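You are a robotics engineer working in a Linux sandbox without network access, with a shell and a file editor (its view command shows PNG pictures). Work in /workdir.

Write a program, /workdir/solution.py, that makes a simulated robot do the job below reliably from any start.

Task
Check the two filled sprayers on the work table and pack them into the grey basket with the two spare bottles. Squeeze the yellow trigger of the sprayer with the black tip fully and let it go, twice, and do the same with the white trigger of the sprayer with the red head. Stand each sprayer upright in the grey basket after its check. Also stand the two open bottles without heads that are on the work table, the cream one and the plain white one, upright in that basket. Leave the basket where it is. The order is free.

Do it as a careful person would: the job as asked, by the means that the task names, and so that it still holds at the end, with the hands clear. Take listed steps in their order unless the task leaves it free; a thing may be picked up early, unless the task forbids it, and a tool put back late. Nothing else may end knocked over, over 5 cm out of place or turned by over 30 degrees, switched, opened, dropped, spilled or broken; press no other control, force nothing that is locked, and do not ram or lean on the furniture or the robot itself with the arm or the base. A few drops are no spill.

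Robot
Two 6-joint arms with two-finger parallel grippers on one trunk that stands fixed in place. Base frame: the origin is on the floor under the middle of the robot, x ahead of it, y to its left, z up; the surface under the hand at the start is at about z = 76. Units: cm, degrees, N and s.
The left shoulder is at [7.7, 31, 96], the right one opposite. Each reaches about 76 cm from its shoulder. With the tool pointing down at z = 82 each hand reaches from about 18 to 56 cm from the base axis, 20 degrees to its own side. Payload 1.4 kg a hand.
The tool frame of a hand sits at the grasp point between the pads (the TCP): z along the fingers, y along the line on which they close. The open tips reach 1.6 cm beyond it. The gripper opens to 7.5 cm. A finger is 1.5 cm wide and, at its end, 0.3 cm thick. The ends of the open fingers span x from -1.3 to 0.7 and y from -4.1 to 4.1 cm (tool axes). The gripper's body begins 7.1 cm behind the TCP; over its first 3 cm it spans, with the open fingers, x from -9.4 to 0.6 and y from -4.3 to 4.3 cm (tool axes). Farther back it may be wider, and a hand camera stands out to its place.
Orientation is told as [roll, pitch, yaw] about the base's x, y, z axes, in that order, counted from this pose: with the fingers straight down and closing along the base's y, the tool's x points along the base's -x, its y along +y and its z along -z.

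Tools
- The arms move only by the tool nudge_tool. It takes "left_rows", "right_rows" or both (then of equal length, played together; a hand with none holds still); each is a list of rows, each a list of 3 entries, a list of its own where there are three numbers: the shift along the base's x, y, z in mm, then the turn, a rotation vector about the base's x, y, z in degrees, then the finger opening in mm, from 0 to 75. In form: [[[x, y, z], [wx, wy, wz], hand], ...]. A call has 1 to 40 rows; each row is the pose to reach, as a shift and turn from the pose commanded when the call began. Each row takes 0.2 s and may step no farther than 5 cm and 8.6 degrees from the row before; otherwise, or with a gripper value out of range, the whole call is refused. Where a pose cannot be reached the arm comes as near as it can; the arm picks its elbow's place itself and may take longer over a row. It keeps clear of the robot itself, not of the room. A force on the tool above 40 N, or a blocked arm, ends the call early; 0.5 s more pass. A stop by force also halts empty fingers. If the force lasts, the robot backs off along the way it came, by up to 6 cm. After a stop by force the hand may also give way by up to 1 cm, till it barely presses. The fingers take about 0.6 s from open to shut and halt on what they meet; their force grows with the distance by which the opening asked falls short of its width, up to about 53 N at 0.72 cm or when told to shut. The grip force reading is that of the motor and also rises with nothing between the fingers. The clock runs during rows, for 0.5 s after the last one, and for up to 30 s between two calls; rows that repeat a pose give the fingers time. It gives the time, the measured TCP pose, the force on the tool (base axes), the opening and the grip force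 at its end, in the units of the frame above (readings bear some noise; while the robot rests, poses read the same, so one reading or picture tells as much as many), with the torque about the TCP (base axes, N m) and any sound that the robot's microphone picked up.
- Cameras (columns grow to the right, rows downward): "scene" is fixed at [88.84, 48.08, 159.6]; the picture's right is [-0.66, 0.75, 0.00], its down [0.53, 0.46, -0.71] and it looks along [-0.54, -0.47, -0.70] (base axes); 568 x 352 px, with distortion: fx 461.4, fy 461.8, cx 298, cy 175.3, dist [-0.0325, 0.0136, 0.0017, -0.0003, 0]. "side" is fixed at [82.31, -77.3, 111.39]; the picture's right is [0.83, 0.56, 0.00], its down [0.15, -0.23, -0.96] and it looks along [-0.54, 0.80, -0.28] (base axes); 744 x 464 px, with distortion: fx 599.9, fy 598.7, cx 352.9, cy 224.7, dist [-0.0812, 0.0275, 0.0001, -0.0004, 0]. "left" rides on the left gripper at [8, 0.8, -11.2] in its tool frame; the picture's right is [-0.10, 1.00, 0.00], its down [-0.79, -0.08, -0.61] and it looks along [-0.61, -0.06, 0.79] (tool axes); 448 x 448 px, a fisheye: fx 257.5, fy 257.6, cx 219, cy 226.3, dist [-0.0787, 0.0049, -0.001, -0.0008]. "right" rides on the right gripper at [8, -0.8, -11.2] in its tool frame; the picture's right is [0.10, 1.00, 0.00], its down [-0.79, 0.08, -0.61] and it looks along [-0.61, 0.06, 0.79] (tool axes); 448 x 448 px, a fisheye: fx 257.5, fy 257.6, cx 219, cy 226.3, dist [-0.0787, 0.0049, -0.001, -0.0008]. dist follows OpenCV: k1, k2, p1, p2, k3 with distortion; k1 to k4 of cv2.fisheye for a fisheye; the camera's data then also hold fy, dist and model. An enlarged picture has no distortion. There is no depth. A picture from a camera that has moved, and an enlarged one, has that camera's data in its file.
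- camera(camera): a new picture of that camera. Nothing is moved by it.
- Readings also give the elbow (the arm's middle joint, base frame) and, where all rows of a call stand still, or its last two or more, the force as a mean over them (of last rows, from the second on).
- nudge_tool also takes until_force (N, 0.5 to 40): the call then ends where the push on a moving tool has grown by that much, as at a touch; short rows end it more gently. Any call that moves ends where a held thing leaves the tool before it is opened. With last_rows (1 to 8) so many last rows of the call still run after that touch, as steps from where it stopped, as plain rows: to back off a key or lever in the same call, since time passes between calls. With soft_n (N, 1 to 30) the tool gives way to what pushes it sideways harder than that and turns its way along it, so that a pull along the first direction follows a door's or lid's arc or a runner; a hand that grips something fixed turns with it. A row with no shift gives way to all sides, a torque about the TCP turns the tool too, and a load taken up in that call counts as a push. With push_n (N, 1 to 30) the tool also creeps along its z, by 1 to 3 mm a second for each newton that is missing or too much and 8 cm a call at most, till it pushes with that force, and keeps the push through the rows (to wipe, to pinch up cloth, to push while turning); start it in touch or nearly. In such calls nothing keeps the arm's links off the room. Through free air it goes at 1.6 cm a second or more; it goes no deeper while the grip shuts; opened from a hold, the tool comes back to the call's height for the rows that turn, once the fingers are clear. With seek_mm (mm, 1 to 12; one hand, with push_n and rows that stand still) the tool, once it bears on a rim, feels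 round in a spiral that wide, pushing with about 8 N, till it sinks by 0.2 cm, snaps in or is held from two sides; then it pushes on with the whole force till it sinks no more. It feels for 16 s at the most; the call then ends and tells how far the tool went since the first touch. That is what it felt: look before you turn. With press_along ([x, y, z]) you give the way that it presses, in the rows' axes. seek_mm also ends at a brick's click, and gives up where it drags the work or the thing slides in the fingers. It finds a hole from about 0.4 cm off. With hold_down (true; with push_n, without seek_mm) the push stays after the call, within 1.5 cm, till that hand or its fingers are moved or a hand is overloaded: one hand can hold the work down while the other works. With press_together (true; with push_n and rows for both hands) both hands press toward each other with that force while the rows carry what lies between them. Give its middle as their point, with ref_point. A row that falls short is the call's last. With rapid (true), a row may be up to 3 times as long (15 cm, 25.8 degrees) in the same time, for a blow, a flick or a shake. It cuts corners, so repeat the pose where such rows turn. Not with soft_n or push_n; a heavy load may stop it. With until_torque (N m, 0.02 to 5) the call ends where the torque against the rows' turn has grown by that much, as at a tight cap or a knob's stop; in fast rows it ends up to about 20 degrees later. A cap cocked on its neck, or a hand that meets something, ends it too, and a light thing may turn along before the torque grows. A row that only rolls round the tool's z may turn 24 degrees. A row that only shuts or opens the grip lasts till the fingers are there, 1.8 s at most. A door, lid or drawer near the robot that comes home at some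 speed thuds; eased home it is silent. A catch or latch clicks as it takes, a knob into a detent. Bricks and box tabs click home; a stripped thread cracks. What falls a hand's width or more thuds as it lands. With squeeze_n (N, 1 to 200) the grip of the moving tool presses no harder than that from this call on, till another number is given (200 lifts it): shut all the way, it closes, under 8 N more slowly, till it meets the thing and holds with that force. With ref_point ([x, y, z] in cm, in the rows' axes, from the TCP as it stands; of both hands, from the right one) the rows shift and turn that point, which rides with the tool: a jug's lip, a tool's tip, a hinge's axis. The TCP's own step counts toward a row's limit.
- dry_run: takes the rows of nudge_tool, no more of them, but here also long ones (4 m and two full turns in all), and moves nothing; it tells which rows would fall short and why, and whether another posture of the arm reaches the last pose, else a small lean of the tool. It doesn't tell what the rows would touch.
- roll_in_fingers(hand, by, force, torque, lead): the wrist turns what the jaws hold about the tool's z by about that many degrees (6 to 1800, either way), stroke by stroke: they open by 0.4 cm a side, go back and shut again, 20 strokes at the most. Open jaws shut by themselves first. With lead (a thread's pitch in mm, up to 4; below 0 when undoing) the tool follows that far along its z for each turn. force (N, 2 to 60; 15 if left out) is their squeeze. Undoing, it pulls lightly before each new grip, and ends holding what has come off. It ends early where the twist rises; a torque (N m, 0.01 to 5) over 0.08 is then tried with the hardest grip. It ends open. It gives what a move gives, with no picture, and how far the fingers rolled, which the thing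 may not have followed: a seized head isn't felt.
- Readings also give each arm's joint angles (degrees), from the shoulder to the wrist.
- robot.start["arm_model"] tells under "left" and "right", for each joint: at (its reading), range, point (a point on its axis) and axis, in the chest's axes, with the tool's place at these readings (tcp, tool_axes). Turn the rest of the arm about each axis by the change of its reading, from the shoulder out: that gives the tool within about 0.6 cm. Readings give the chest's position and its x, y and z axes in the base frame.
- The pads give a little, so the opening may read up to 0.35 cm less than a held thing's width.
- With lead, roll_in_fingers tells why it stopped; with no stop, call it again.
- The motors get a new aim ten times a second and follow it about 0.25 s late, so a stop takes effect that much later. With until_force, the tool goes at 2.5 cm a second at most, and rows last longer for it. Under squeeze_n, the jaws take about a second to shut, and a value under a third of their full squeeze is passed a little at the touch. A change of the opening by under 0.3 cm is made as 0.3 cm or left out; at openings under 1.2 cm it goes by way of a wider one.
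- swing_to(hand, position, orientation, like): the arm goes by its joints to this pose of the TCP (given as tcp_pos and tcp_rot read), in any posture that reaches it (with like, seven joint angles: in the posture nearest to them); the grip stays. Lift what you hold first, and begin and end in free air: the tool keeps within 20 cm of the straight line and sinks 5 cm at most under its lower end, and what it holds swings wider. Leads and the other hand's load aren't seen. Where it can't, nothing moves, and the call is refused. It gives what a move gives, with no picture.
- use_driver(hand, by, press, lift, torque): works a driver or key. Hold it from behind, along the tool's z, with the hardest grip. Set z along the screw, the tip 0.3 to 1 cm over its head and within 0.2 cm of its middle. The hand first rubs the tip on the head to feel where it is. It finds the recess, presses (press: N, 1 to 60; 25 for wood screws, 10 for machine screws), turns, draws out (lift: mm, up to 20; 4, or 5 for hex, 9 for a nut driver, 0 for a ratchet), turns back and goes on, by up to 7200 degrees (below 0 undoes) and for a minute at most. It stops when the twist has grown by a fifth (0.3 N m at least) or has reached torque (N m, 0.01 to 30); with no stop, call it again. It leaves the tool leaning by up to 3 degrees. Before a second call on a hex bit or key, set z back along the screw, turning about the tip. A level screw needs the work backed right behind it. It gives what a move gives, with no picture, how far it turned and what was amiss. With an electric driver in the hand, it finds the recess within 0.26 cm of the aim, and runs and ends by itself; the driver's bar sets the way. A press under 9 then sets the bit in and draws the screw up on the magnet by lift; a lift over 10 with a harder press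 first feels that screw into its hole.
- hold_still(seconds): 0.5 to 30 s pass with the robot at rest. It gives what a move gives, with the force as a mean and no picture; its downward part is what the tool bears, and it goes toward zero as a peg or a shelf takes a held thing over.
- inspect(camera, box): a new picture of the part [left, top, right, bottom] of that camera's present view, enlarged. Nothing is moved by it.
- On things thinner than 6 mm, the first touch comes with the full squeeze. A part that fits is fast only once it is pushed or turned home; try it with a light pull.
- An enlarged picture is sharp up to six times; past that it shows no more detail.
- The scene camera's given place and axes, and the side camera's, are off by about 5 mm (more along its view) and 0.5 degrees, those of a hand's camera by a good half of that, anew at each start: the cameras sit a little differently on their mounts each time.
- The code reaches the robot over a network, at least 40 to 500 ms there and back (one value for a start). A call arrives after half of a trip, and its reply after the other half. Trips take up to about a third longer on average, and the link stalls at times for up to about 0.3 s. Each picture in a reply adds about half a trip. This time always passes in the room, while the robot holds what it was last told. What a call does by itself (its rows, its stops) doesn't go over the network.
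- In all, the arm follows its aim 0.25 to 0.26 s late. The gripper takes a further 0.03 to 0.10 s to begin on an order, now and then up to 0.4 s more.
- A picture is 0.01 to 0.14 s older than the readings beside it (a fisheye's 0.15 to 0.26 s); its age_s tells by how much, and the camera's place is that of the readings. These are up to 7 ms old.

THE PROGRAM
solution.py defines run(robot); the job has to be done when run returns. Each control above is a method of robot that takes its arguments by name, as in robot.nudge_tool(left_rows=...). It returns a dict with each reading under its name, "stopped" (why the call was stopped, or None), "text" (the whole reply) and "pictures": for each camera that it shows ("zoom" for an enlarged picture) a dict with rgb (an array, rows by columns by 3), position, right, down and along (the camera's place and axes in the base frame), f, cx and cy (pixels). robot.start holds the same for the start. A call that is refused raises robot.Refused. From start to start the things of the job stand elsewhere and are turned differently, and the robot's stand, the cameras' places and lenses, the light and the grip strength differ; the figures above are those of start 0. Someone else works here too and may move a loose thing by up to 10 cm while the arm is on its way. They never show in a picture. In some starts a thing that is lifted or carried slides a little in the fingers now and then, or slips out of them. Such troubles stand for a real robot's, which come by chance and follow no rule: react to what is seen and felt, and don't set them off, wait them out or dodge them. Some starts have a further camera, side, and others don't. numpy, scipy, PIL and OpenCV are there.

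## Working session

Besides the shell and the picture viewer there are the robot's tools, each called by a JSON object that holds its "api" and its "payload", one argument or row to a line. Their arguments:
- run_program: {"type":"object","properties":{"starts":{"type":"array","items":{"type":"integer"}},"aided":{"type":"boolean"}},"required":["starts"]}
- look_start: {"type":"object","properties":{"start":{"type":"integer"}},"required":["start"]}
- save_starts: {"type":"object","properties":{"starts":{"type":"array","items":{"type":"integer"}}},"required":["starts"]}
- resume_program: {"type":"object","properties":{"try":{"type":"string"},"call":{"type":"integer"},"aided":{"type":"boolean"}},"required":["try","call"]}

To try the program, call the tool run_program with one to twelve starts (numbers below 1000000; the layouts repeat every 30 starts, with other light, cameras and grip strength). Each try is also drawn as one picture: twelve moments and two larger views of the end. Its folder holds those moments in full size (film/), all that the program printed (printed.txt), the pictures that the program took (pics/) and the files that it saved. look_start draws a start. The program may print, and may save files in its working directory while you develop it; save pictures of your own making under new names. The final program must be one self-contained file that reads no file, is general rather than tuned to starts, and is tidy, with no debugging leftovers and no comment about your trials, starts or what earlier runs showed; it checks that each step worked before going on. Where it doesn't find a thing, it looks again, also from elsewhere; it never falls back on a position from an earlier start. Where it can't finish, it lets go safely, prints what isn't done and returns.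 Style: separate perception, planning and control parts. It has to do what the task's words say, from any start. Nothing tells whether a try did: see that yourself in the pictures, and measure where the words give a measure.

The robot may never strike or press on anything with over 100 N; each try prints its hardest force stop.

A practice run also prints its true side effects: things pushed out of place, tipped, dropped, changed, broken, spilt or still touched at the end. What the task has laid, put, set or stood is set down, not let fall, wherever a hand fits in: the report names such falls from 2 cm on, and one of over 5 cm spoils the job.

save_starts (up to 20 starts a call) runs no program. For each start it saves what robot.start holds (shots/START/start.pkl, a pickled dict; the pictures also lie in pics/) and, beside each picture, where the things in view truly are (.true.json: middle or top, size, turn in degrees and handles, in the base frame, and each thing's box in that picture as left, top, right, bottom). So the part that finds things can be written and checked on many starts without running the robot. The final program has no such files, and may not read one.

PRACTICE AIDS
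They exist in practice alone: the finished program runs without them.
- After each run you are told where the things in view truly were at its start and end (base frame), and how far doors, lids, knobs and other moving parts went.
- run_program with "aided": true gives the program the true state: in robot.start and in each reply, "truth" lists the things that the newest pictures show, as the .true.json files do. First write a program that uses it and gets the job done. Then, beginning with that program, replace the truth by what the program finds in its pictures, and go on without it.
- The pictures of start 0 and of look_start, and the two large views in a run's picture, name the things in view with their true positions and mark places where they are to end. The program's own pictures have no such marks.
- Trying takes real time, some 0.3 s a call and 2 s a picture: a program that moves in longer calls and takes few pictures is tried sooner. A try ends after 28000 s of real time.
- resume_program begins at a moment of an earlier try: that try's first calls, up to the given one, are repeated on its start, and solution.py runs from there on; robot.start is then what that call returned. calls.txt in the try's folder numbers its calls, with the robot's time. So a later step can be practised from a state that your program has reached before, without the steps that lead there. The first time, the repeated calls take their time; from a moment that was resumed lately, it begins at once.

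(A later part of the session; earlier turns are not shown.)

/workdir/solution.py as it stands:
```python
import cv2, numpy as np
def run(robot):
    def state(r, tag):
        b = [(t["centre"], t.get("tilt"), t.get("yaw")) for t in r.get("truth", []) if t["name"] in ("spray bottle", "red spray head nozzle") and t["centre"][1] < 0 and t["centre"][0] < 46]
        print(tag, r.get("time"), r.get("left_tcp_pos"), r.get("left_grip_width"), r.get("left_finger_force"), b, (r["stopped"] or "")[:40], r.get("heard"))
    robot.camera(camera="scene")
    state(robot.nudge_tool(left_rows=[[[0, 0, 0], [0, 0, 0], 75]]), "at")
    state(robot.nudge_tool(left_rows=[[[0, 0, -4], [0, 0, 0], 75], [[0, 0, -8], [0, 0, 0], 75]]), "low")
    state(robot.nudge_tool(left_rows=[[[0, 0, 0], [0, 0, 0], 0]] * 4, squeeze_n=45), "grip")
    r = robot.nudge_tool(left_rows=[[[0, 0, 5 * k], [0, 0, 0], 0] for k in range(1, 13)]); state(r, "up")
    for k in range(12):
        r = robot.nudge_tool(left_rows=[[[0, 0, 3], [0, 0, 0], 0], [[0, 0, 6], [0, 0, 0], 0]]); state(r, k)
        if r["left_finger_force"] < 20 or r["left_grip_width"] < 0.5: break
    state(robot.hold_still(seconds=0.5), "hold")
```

{"api": "resume_program", "payload": {
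  "try": "runs/016_start5000",
  "call": 57,
  "aided": true
}}

```text
start 5000: the program ran to its end; ended at 135 s after 12 calls; force stops 0; side effects: none; picture: runs/023_start5000/film.png
truly, at the start (base frame, cm): black-tipped spray head trigger middle [37.0, 30.4, 92.4], turned to -0.0 degrees (shut 0.0, open 20.0); spray bottle middle [37.0, 27.0, 83.7], turned -90.0 degrees; grey basket top [55.2, -2.2, 76.3], turned -4.0 degrees; red spray head trigger middle [37.0, -30.5, 92.4], turned to -0.0 degrees (shut 0.0, open 20.0); spray bottle middle [37.0, -27.0, 83.7], turned 90.0 degrees; spray bottle middle [48.2, -27.1, 83.7], turned 93.0 degrees; spray bottle middle [58.2, 22.7, 83.7], turned 90.0 degrees; black-tipped spray head middle [37.0, 27.4, 86.8], turned -90.0 degrees; red spray head middle [37.0, -27.4, 86.8], turned 90.0 degrees; black-tipped spray head nozzle middle [37.0, 31.9, 96.3], turned to 90.0 degrees (shut 0.0, open 90.0); red spray head nozzle middle [37.0, -31.9, 96.3], turned to 90.0 degrees (shut 0.0, open 90.0); basket middle [55.2, -2.2, 81.3], turned -4.0 degrees
truly, at the end (base frame, cm): black-tipped spray head trigger middle [37.0, 30.4, 92.4], turned to -0.0 degrees (shut 0.0, open 20.0); spray bottle middle [37.0, 27.0, 83.7], turned -90.0 degrees; grey basket top [55.2, -2.2, 76.3], turned -4.0 degrees; red spray head trigger middle [36.2, -26.9, 92.4], turned to -0.0 degrees (shut 0.0, open 20.0); spray bottle middle [35.6, -23.5, 83.7], turned 100.0 degrees; spray bottle middle [48.2, -27.1, 83.7], turned 93.0 degrees; spray bottle middle [58.2, 22.7, 83.7], turned 90.0 degrees; red spray head nozzle middle [36.4, -28.3, 96.3], turned to 90.0 degrees (shut 0.0, open 90.0); red spray head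 middle [35.7, -23.9, 86.8], turned 100.0 degrees; basket middle [55.2, -2.2, 81.3], turned -4.0 degrees
truly, parts that move: black-tipped spray head trigger turns from 0 (shut) to 20 (open) degrees: -0 at the start, -0 to -0 on the way, -0 at the end; red spray head trigger turns from 0 (shut) to 20 (open) degrees: -0 at the start, -0 to 20 on the way, -0 at the end; black-tipped spray head nozzle turns from 0 (shut) to 90 (open) degrees: 90 at the start, 90 to 90 on the way, 90 at the end; red spray head nozzle turns from 0 (shut) to 90 (open) degrees: 90 at the start, 90 to 90 on the way, 90 at the end
at 118.0 [37.15, -27.67, 95.45] 7.51 0.1 [([37.1, -26.2, 83.7], 0, 91.0), ([37.2, -31.1, 96.3], None, None)]  None
low 119.3 [37.19, -27.76, 95.01] 7.51 0.2 [([37.1, -26.2, 83.7], 0, 91.0), ([37.2, -31.1, 96.3], None, None)]  None
grip 122.2 [37.14, -27.79, 94.88] 1.84 40.8 [([37.1, -26.2, 83.8], 0, 91.0), ([37.2, -31.1, 96.3], None, None)]  None
up 125.5 [36.67, -26.83, 95.45] 1.84 40.0 [([35.8, -24.2, 84.3], 8, 91.0), ([36.8, -30.4, 96.2], None, None)]  None
0 126.8 [36.75, -26.94, 96.12] 1.84 40.3 [([35.9, -24.3, 85.0], 7, 91.0), ([36.9, -30.5, 96.9], None, None)]  None
1 128.1 [36.77, -26.92, 96.55] 1.84 40.5 [([35.9, -24.3, 85.4], 8, 91.0), ([36.9, -30.5, 97.3], None, None)]  None
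2 129.3 [36.91, -26.9, 97.04] 1.84 39.7 [([35.9, -24.3, 85.9], 8, 91.0), ([36.9, -30.5, 97.8], None, None)]  None
3 130.7 [36.76, -26.95, 97.46] 1.84 39.9 [([35.9, -24.3, 86.3], 8, 91.0), ([36.9, -30.5, 98.2], None, None)]  None
4 131.9 [36.82, -26.98, 98.15] 1.84 40.2 [([35.9, -24.3, 87.1], 8, 91.0), ([36.9, -30.6, 98.9], None, None)]  None
5 133.8 [37.24, -27.54, 102.47] 0.0 21.7 [([35.6, -23.5, 83.7], 0, 100.0), ([36.4, -28.3, 96.3], None, None)] stopped in row 2 (left hand): the held t None
hold 135.2 [37.25, -27.54, 102.47] 0.0 21.4 [([35.6, -23.5, 83.7], 0, 100.0), ([36.4, -28.3, 96.3], None, None)]  None
```

```bash
cd /workdir && ls && cat build.sh && wc -l src/*
```

```text
D.pkl
__pycache__
ba.py
build.sh
cal.pkl
cal.py
calv.py
cam.py
dev.py
devhooks.py
e1.py
e2.py
e20.py
e21.py
e3.py
e4.py
e5.py
e6.py
ed.py
explib.py
fing.py
he.py
he2.py
he3.py
kin.py
lg.sh
mk.sh
mont.py
pics
replay.py
runs
shots
shp.py
sm.py
solution.py
src
src_bak2
src_bak3
start0
t1.py
t2.py
t3.py
t4.py
t5.py
t6.py
t7.py
t8.py
t9.py
tab.py
tp.py
v
#!/bin/bash
# build.sh [dev [extra.py]] : concatenates the parts into solution.py
cd /workdir
P="src/p0_head.py src/p1_shapes.py src/p1b_arm.py src/p2_perception.py src/p2b_scene.py src/p3_planning.py src/p4_control.py"
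if [ "$1" = dev ]; then cat $P devhooks.py $2 > solution.py; else cat $P | grep -v '# DEV$' > solution.py; fi
python3 -m py_compile solution.py && wc -l solution.py
  117 src/p0_head.py
  238 src/p1_shapes.py
  147 src/p1b_arm.py
  411 src/p2_perception.py
  183 src/p2b_scene.py
  362 src/p3_planning.py
  363 src/p4_control.py
 1821 total
```

```bash
cd /workdir && cat src/p0_head.py src/p1_shapes.py src/p1b_arm.py
```

```text
"""Check two trigger sprayers and stand them, with two spare bottles, in a basket.

Lengths are in cm and poses are 4 x 4 matrices in the robot's base frame.
The file has five parts: geometry, shapes, perception, planning and control.
"""
import collections
import itertools

import cv2
import numpy as np
from scipy.linalg import block_diag
from scipy.sparse.csgraph import dijkstra
from scipy.spatial.transform import Rotation

TABLE_Z = 76.0
HANDS = ("left", "right")
UP = np.array([0.0, 0.0, 1.0])


# ---------------------------------------------------------------------------
# Geometry
# ---------------------------------------------------------------------------

TOOL_DOWN = np.diag([-1.0, 1.0, -1.0])


def pose(rotation=None, position=(0.0, 0.0, 0.0)):
    T = np.eye(4)
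    if rotation is not None:
        T[:3, :3] = rotation
    T[:3, 3] = position
    return T


def inverse(T):
    return np.linalg.inv(T)


def transform(T, points):
    return np.asarray(points, float) @ T[:3, :3].T + T[:3, 3]


def shifted(T, shift):
    return pose(T[:3, :3], T[:3, 3] + shift)


def turn(vector):
    return Rotation.from_rotvec(vector).as_matrix()


def turn_between(A, B):
    """Rotation vector, in base axes, that takes pose A to pose B."""
    return Rotation.from_matrix(B[:3, :3] @ A[:3, :3].T).as_rotvec()


def nudges(steps, pivot):
    """For each step, the pose that turns by step[3:] about pivot and shifts by step[:3]."""
    poses = np.tile(np.eye(4), (len(steps), 1, 1))
    poses[:, :3, :3] = turn(steps[:, 3:])
    poses[:, :3, 3] = pivot - poses[:, :3, :3] @ pivot + steps[:, :3]
    return poses


def on_table(x, y, heading=0.0, z=TABLE_Z):
    return pose(turn(UP * heading), (x, y, z))


def heading_of(T):
    return np.arctan2(T[1, 0], T[0, 0])


def tilt_of(T):
    return np.degrees(np.arccos(np.clip(T[2, 2], -1, 1)))


def wrap(angle):
    return (angle + np.pi) % (2 * np.pi) - np.pi


def unit(v):
    return v / np.maximum(np.linalg.norm(v, axis=-1, keepdims=True), 1e-9)


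def raised(poses, height):
    return pose(position=height * UP) @ poses


def between(A, B, shares):
    """Poses on the straight ways from the poses A to the poses B: ways by shares by 4 by 4."""
    turns = Rotation.from_matrix(B[:, :3, :3] @ np.swapaxes(A[:, :3, :3], 1, 2)).as_rotvec()
    partial = turn((turns[:, None] * shares[:, None]).reshape(-1, 3)).reshape(len(A), -1, 3, 3)
    poses = np.repeat(A[:, None], len(shares), axis=1)
    poses[..., :3, :3] = partial @ poses[..., :3, :3]
    poses[..., :3, 3] += (B - A)[:, None, :3, 3] * shares[:, None]
    return poses


def separation(A, B):
    """How far apart poses are, a turn counting as the way of a point 15 cm out."""
    cosine = ((A[..., :3, :3] * B[..., :3, :3]).sum((-1, -2)) - 1) / 2
    return np.hypot(np.linalg.norm((A - B)[..., :3, 3], axis=-1), 15 * np.arccos(np.clip(cosine, -1, 1)))


def spread(shift, angle):
    """How far a frame may be off, as a map from six numbers of unit size to a shift and a turn."""
    return np.diag(np.r_[np.full(3, shift), np.radians(np.full(3, angle))])


def table_spread(shift, angle):
    return spread((shift, shift, 0), (0, 0, angle))


def tool_axes(pitch, heading):
    """Tool leaning by pitch from straight down towards heading (both in degrees)."""
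    return Rotation.from_euler("xyz", [0, -pitch, heading], degrees=True).as_matrix() @ TOOL_DOWN


# ---------------------------------------------------------------------------
# Shapes
# ---------------------------------------------------------------------------
# A thing's own frame has its origin in the middle of its foot and z up.
# A sprayer sprays along x; the basket's long side lies along x.

PALE, GREY, RED, YELLOW, DARK = range(5)

BOTTLE_WIDTH = 9.26
BODY_PROFILE = [(3.73, 0.0), (4.01, 0.24), (4.58, 6.2), (4.63, 6.83), (4.47, 7.19), (1.98, 9.52)]
NECK_PROFILE = [(2.07, 9.62), (1.62, 13.95)]
MOUTH_PROFILE = [(1.32, 13.9), (1.27, 15.5)]
COLLAR_PROFILE = [(1.58, 14.1), (1.68, 15.25), (1.5, 15.83)]
STEM_PROFILE = [(1.1, 15.8), (0.88, 16.97)]
NOZZLE_PROFILE = [(0.67, 0.08), (0.65, 1.08), (0.26, 1.27)]
HEAD_SIDES = [[(-0.97, 16.84), (1.01, 17.02), (1.46, 17.87), (-1.13, 18.43)],
              [(-1.15, 18.6), (1.38, 17.89), (4.52, 19.48), (3.98, 20.79)]]
TAIL_TOP = [(0.12, 19.44), (-1.16, 19.18), (-2.4, 18.42), (-3.65, 17.31)]
TAIL_UNDERSIDE = [(0.04, 19.25), (-1.14, 18.98), (-2.32, 18.2), (-3.67, 17.05)]
TRIGGER_FRONT = [(3.64, 18.91), (3.67, 16.95), (4.32, 14.95), (5.19, 13.26)]
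TRIGGER_BACK = [(2.61, 18.4), (2.61, 16.83), (3.57, 14.79), (4.74, 13.21)]
TRIGGER_PIVOT = np.array([3.2, 0.0, 18.9])
TRIGGER_TRAVEL = 20.0

# Basket sections: half length, half width, corner radius, height.
BASKET_WALL = [(14.36, 9.86, 2.67, 0.0), (15.0, 10.74, 3.59, 0.84), (16.1, 11.9, 4.4, 8.6)]
BASKET_LIP = [(16.72, 12.5, 4.95, 8.95), (16.76, 12.54, 4.95, 9.18), (16.5, 12.3, 4.6, 9.3)]
BASKET_HANDLE = [(16.6, 6.39, 8.96), (16.72, 3.33, 9.97), (16.69, 0.96, 10.7)]
BASKET_FLOOR = (13.8, 9.6, 0.3)

# Outline of a finger as its own hand's camera sees it (tool axes, y from the pad's face).
FINGER_OUTLINE = np.array([
    [-6.32, 0.75, -2.74], [-4.53, 0.22, -3.04], [-1.71, 0.02, 0.06], [-0.43, 0.03, 1.54],
    [0.49, 0.07, 1.56], [0.61, 0.21, 1.57], [0.59, 0.69, -0.98], [0.61, 0.76, -1.32],
    [0.62, 1.18, -2.35], [0.65, 1.53, -3.28]])


class Part:
    """A convex piece of a thing. Its outline shows in front of pieces of a lower layer."""

    def __init__(self, points, tone, layer=0, weight=1.0):
        self.points = np.asarray(points, float)
        self.tone, self.layer, self.weight = tone, layer, weight


def lathe(profile, steps):
    angle = np.arange(steps) * 2 * np.pi / steps
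    return np.vstack([np.c_[r * np.cos(angle), r * np.sin(angle), np.full(steps, z)]
                      for r, z in profile])


def slab(side, half_width):
    return np.array([[x, s * half_width, z] for x, z in side for s in (-1, 1)])


def strip(front, back, half_width):
    return [slab(front[i:i + 2] + back[i:i + 2], half_width) for i in range(len(front) - 1)]


def rounded_rectangle(a, b, r, z):
    """A closed ring of points, with some along the straight sides as well."""
    t = np.linspace(0, np.pi / 2, 6)
    quarter = np.vstack([[[a, (b - r) / 3]],
                         np.c_[a - r + r * np.cos(t), b - r + r * np.sin(t)],
                         [[(a - r) * k / 5, b] for k in (3, 1)]])
    half = np.vstack([quarter, quarter[::-1] * [-1, 1]])
    ring = np.vstack([half, -half])
    return np.c_[ring, np.full(len(ring), z)]


def bottle_parts():
    return [Part(lathe(BODY_PROFILE, 32), PALE), Part(lathe(NECK_PROFILE, 24), PALE)]


def spare_parts():
    return bottle_parts() + [Part(lathe(MOUTH_PROFILE, 20), PALE)]


def trigger_parts(tone, angle=0.0):
    R = turn([0, np.radians(angle), 0])
    return [Part((points - TRIGGER_PIVOT) @ R.T + TRIGGER_PIVOT, tone, 1)
            for points in strip(TRIGGER_FRONT, TRIGGER_BACK, 0.6)]


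def head_parts(shell, trim, tip):
    nozzle = lathe(NOZZLE_PROFILE, 12) @ turn([0, np.radians(68.3), 0]).T + [4.3, 0, 20.1]
    shells = ([lathe(STEM_PROFILE, 16)] + [slab(side, 0.87) for side in HEAD_SIDES]
              + strip(TAIL_TOP, TAIL_UNDERSIDE, 0.7))
    return ([Part(lathe(COLLAR_PROFILE, 24), trim, 1), Part(nozzle, tip, 2)]
            + [Part(points, shell, 2) for points in shells])


def basket_parts():
    wall = np.vstack([rounded_rectangle(*section) for section in BASKET_WALL])
    lip = np.vstack([rounded_rectangle(*section) for section in BASKET_LIP])
    handle = np.array([[x - inset, s * y, z] for x, y, z in BASKET_HANDLE
                       for s in (-1, 1) for inset in (0, 0.6)])
    return [Part(wall, GREY, 0, 0.3), Part(lip, GREY, 1),
            Part(handle, GREY, 1, 0.5), Part(handle * [-1, 1, 1], GREY, 1, 0.5)]


def basket_panels():
    """The basket's wall as small convex pieces, which hide what is behind them."""
    low, high = rounded_rectangle(*BASKET_WALL[0]), rounded_rectangle(*BASKET_LIP[1])
    ends = np.abs(high[:, 0]) > 16
    high[ends, 2] += np.clip(1.6 - 0.2 * np.abs(high[ends, 1]), 0, None)
    return [np.array([low[i - 1], low[i], high[i - 1], high[i]]) for i in range(len(low))]


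def gripper_pieces(width):
    """Convex pieces of a gripper that its own camera sees (tool axes)."""
    tip = np.array([[0.7, 0, 1.6], [-0.5, 0, 1.6], [0.7, 0.3, 1.6], [0.7, 0, -1.3],
                    [0.7, 0.8, -1.3], [-3.5, 0, -1.3]])
    root = np.array([[0.7, 0, -1.3], [0.7, 0.8, -1.3], [-3.5, 0, -1.3], [0.7, 1.7, -3.6],
                     [-9, 0.4, -3.8], [0.7, 1.7, -6.3], [-9, 0.4, -6.3], [0.7, 0, -6.3]])
    pieces = [(piece + [0, width / 2, 0]) * [1, s, 1] for piece in (tip, root) for s in (-1, 1)]
    body = [[x, y, z] for x in (0.8, -9.4) for y in (-4.5, -2, 0, 2, 4.5) for z in (-6.0, -10.5)]
    return pieces + [np.array(body)]


def convex_distance(coordinates, faces):
    """Distance to a convex region, a little short near its corners; faces are (normal, offset)."""
    return np.max([sum(n * c for n, c in zip(normal, coordinates) if n) - offset
                   for *normal, offset in faces], axis=0)


def bottle_distance(points, with_head):
    x, y, z = np.moveaxis(points, -1, 0)
    around = (np.hypot(x, y), z)
    body = convex_distance(around, [(0, -1, 0), (1, -0.096, 3.98), (1, 0, 4.6), (0.68, 0.73, 8.3)])
    neck = convex_distance(around, [(0, -1, -7), (1, 0.1, 3.05), (0, 1, 15.8), (0.7, 0.7, 12.1)])
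    distance = np.minimum(body, neck)
    if with_head:
        beside = np.maximum(np.abs(y) - 0.87, 0)
        head = convex_distance((x, z), [(-1, 0, 3.7), (1, 0, 5.6), (0, 1, 21.1), (0, -1, -15.8),
                                        (-0.37, 0.93, 18.3), (-0.7, 0.7, 14.7)])
        trigger = convex_distance((x, z), [(-1, 0, -2.5), (1, 0, 5.3), (0, 1, 18), (0, -1, -13.1)])
        distance = np.minimum(distance, np.hypot(np.maximum(np.minimum(head, trigger), 0), beside))
    return distance


def rectangle_distance(x, y, a, b, r):
    """Signed distance to a rounded rectangle, negative inside."""
    u, v = np.abs(x) - a + r, np.abs(y) - b + r
    return np.hypot(np.maximum(u, 0), np.maximum(v, 0)) + np.minimum(np.maximum(u, v), 0) - r


def basket_distance(points):
    x, y, z = np.moveaxis(points, -1, 0)
    flare = np.clip(z / 9.0, 0, 1) * 1.7
    across = rectangle_distance(x, y, 14.6 + flare, 10.35 + flare, 3.0 + flare)
    rim = 9.3 + np.clip(2.0 - 0.25 * np.abs(y), 0, 1.4)
    return np.hypot(np.maximum(np.abs(across) - 0.4, 0), np.maximum(z - rim, 0))


class Frame:
    """A pose, given in its parent frame or else in the base frame."""

    def __init__(self, T, parent=None):
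        self.T, self.parent = T, parent
        self.pivot = np.zeros(3)

    def world(self):
        return self.T if self.parent is None else self.parent.world() @ self.T

    def chain(self):
        return [self] + ([] if self.parent is None else self.parent.chain())

    def step_from(self, T):
        """The shift of the pivot and the turn, in its own axes, that took the frame here from T."""
        change = inverse(T) @ self.T
        return np.r_[transform(change, self.pivot) - self.pivot, turn_between(np.eye(4), change)]

    def attach(self, parent):
        T = self.world()
        self.T, self.parent = (T if parent is None else inverse(parent.world()) @ T), parent


class Thing(Frame):
    """Something on the table. Its pose means nothing while found is False."""
    has_head = False
    radius = 5.6

    def __init__(self, name, parts):
        super().__init__(on_table(0, 0))
        self.name, self.parts = name, parts
        self.found = False

    def position(self):
        return self.world()[:3, 3]

    def pieces(self):
        return [part.points for part in self.parts]

    def distance(self, points, T=None):
        local = transform(inverse(self.world() if T is None else T), points)
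        return self.local_distance(local)


class Basket(Thing):
    radius = 19.0

    def __init__(self):
        super().__init__("grey basket", basket_parts())

    def pieces(self):
        return basket_panels()

    def local_distance(self, points):
        return basket_distance(points)

    def holds(self, position):
        x, y, _ = transform(inverse(self.T), position)
        return rectangle_distance(x, y, *BASKET_FLOOR[:2], 2.5) < 0


class Bottle(Thing):
    def __init__(self, name, parts=None):
        super().__init__(name, parts or spare_parts())

    def local_distance(self, points):
        return bottle_distance(points, self.has_head)


class Sprayer(Bottle):
    has_head = True

    def __init__(self, name, shell, trim, tip):
        self.fixed_parts = bottle_parts() + head_parts(shell, trim, tip)
        super().__init__(name, self.fixed_parts + trigger_parts(trim))
        self.trim = trim
        self.squeezes = 0

    def show_trigger(self, angle):
        self.angle = angle  # DEV
        self.parts = self.fixed_parts + trigger_parts(self.trim, angle)




# Balls (x, y, z, radius) that enclose the gripper in tool axes; a finger's y counts from its pad.
FINGER_BALLS = np.array([[0.1, 0.2, 0.9, 0.8], [-0.7, 0.3, -0.7, 1.3], [-1.4, 0.5, -3.2, 2.0],
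                         [-4.8, 0.5, -4.2, 1.8], [-8.0, 0.5, -4.9, 1.6]])
GRIPPER_BALLS = np.array([[x, y, -8.0, 2.8] for x in (-1.5, -4.4, -7.3) for y in (-2.3, 2.3)]
                         + [[-4.4, 0, z, 3.4] for z in (-12.0, -15.5, -19.0)]
                         + [[1.0, 0, -12.5, 1.6], [4.5, 0, -12.5, 1.6], [8.5, 0, -12.0, 2.6]])
WRIST_IN_TOOL = np.array([-4.4, 0.0, -16.6])
UPPER_ARM, FOREARM, WRIST_LINK = 26.4, 25.22, 7.4
FOREARM_CRANK = 13.76
JOINT_LIMITS = np.array([[-120, 120], [-88, 118], [2, 175], [-88, 88], [-88, 88], [-118, 118]])
FULL_WIDTH = 7.5
# The usual error of each joint, then of the place and the turn of the arm's base.
USUAL_OFFSETS = np.r_[np.radians([0.4, 0.5, 0.4, 2.6, 1.8, 2.1]), [0.8] * 3, np.radians([0.4] * 3)]
HAND_PLAY = spread(0.2, 0.5)


def carried(poses, balls):
    """The balls as they lie at each of many poses."""
    centres = balls[:, :3] @ np.swapaxes(poses[:, :3, :3], 1, 2) + poses[:, None, :3, 3]
    return np.concatenate([centres, np.tile(balls[:, 3:], (len(poses), 1, 1))], -1)


class Arm:
    """An arm: the tool's pose as read, the hand where it truly is, and what it holds.

    The hand's error is put down to offsets of the joints and of the arm's base,
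    which are learnt from what the hand's camera sees.
    """

    def __init__(self, name):
        self.name = name
        self.side = 1 if name == "left" else -1
        self.base = np.array([6.0, 30.0 * self.side, 96.0])
        self.reading = Frame(np.eye(4))
        self.hand = Frame(np.eye(4), self.reading)
        self.width = FULL_WIDTH
        self.load = None
        self.sightings = []
        self.offsets, self.covariance = np.zeros(12), np.eye(12)
        self.remainder = np.zeros(6)

    def tool(self):
        return self.hand.world()

    def move_to(self, reading):
        self.reading.T, self.hand.T = reading, self.errors(reading[None])[0]

    def readings_for(self, tools):
        return tools @ inverse(self.errors(tools @ inverse(self.hand.T)))

    def effects(self, readings):
        """The hand's shift and turn (tool axes) for each offset of its usual size."""
        _, points, axes = self.skeleton(readings)
        R = readings[:, :3, :3]
        joints = np.dstack([np.cross(axes, readings[:, None, :3, 3] - points) @ R, axes @ R])
        base = np.hstack([np.dstack([R, 0 * R]),
                          np.dstack([np.cross(np.eye(3), readings[:, None, :3, 3] - self.base) @ R, R])])
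        return np.hstack([joints, base]) * USUAL_OFFSETS[:, None]

    def errors(self, readings):
        steps = self.offsets @ self.effects(readings)
        if self.sightings:
            nearness = np.exp(-(separation(readings, self.sightings[-1][0]) / 25) ** 2)
            steps += nearness[:, None] * self.remainder
        return nudges(steps, np.zeros(3))

    def doubt(self):
        """How far the hand may be from where it is thought to be."""
        effects = self.effects(self.reading.T[None])[0]
        return np.linalg.cholesky(effects.T @ self.covariance @ effects + (1.5 * HAND_PLAY) ** 2)

    def learn(self):
        """Take the hand's present error as seen."""
        self.sightings = [seen for seen in self.sightings if separation(seen[0], self.reading.T) > 8]
        self.sightings.append((self.reading.T, self.hand.step_from(np.eye(4))))
        readings, errors = map(np.array, zip(*self.sightings))
        effects = self.effects(readings)
        weighted = np.hstack(effects @ inverse(HAND_PLAY))
        self.covariance = inverse(weighted @ weighted.T + np.eye(12))
        self.offsets = self.covariance @ weighted @ (errors @ inverse(HAND_PLAY)).ravel()
        self.remainder = errors[-1] - self.offsets @ effects[-1]

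    def take(self, bottle):
        bottle.pivot = transform(inverse(bottle.T), self.tool()[:3, 3])
        bottle.attach(self.hand)
        self.load = bottle

    def leave(self, height):
        """Note that the load now stands upright on a surface at that height."""
        bottle, self.load = self.load, None
        T = bottle.world()
        bottle.T = on_table(*T[:2, 3], heading_of(T), height)
        bottle.parent, bottle.pivot = None, np.zeros(3)

    def lose(self):
        """Note that the load has gone from the hand."""
        bottle = self.load
        self.leave(TABLE_Z)
        bottle.found = False

    def bearing(self, position):
        return np.degrees(np.arctan2(position[1] - self.base[1], position[0] - self.base[0]))

    def skeleton(self, readings):
        """For many poses: the room left to the limits (cm), and a point and axis for each joint."""
        x, y, z = np.moveaxis(readings[:, :3, :3], 2, 0)
        wrist = readings[:, :3, :3] @ WRIST_IN_TOOL + readings[:, :3, 3]
        out = unit((wrist - self.base) * [1, 1, 0])
        across = np.cross(UP, out)
        pitch = np.arctan2((z * out).sum(1), -z[:, 2])
        link = np.sin(pitch)[:, None] * out - np.cos(pitch)[:, None] * UP
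        shoulder, knuckle = self.base + 2.0 * out, wrist - WRIST_LINK * link
        span = np.linalg.norm(knuckle - shoulder, axis=1)
        bend = np.arccos(np.clip((span ** 2 - UPPER_ARM ** 2 - FOREARM ** 2)
                                 / (2 * UPPER_ARM * FOREARM), -1, 1))
        lean = (np.arctan2(((knuckle - shoulder) * out).sum(1), (knuckle - shoulder)[:, 2])
                - np.arctan2(FOREARM * np.sin(bend), UPPER_ARM + FOREARM * np.cos(bend)))
        joints = np.degrees([np.arctan2(out[:, 1], out[:, 0]), lean, bend,
                             np.pi - pitch - lean - bend, np.arcsin((z * across).sum(1)),
                             np.arctan2(-(x * across).sum(1), (y * across).sum(1))]).T
        joints += [0, 0, FOREARM_CRANK, -FOREARM_CRANK, 0, 0]
        play = np.minimum(joints - JOINT_LIMITS[:, 0], JOINT_LIMITS[:, 1] - joints).min(1)
        elbow = shoulder + UPPER_ARM * (np.sin(lean)[:, None] * out + np.cos(lean)[:, None] * UP)
        return (np.minimum(play / 3, UPPER_ARM + FOREARM - span),
                np.stack([shoulder - 2.0 * out, shoulder, elbow, knuckle, wrist, wrist], 1),
                np.stack([0 * out + UP, across, across, across, np.cross(link, across), z], 1))

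    def postures(self, tools, sag=0.0):
        """For many true tool poses: the room left to the limits and the links' balls.

        sag is how much higher the arm has to be sent to hold such a pose.
        """
        room, points, axes = self.skeleton(raised(self.readings_for(tools), sag))
        _, shoulder, elbow, knuckle, wrist, _ = np.moveaxis(points - sag * UP, 1, 0)
        centres = ([shoulder + (elbow - shoulder) * k / 4 for k in range(4)]
                   + [elbow + (knuckle - elbow) * k / 4 for k in range(5)] + [wrist + 4.0 * axes[:, 4]])
        return room, np.dstack([np.stack(centres, 1), np.full((len(tools), len(centres)), 4.2)])

    def gripper_balls(self, tools, width):
        finger = FINGER_BALLS + [0, width / 2, 0, 0]
        return carried(tools, np.vstack([finger, finger * [1, -1, 1, 1], GRIPPER_BALLS]))

    def balls(self):
        tool = self.tool()[None]
        return np.vstack([self.postures(tool)[1][0], self.gripper_balls(tool, self.width)[0]])
```

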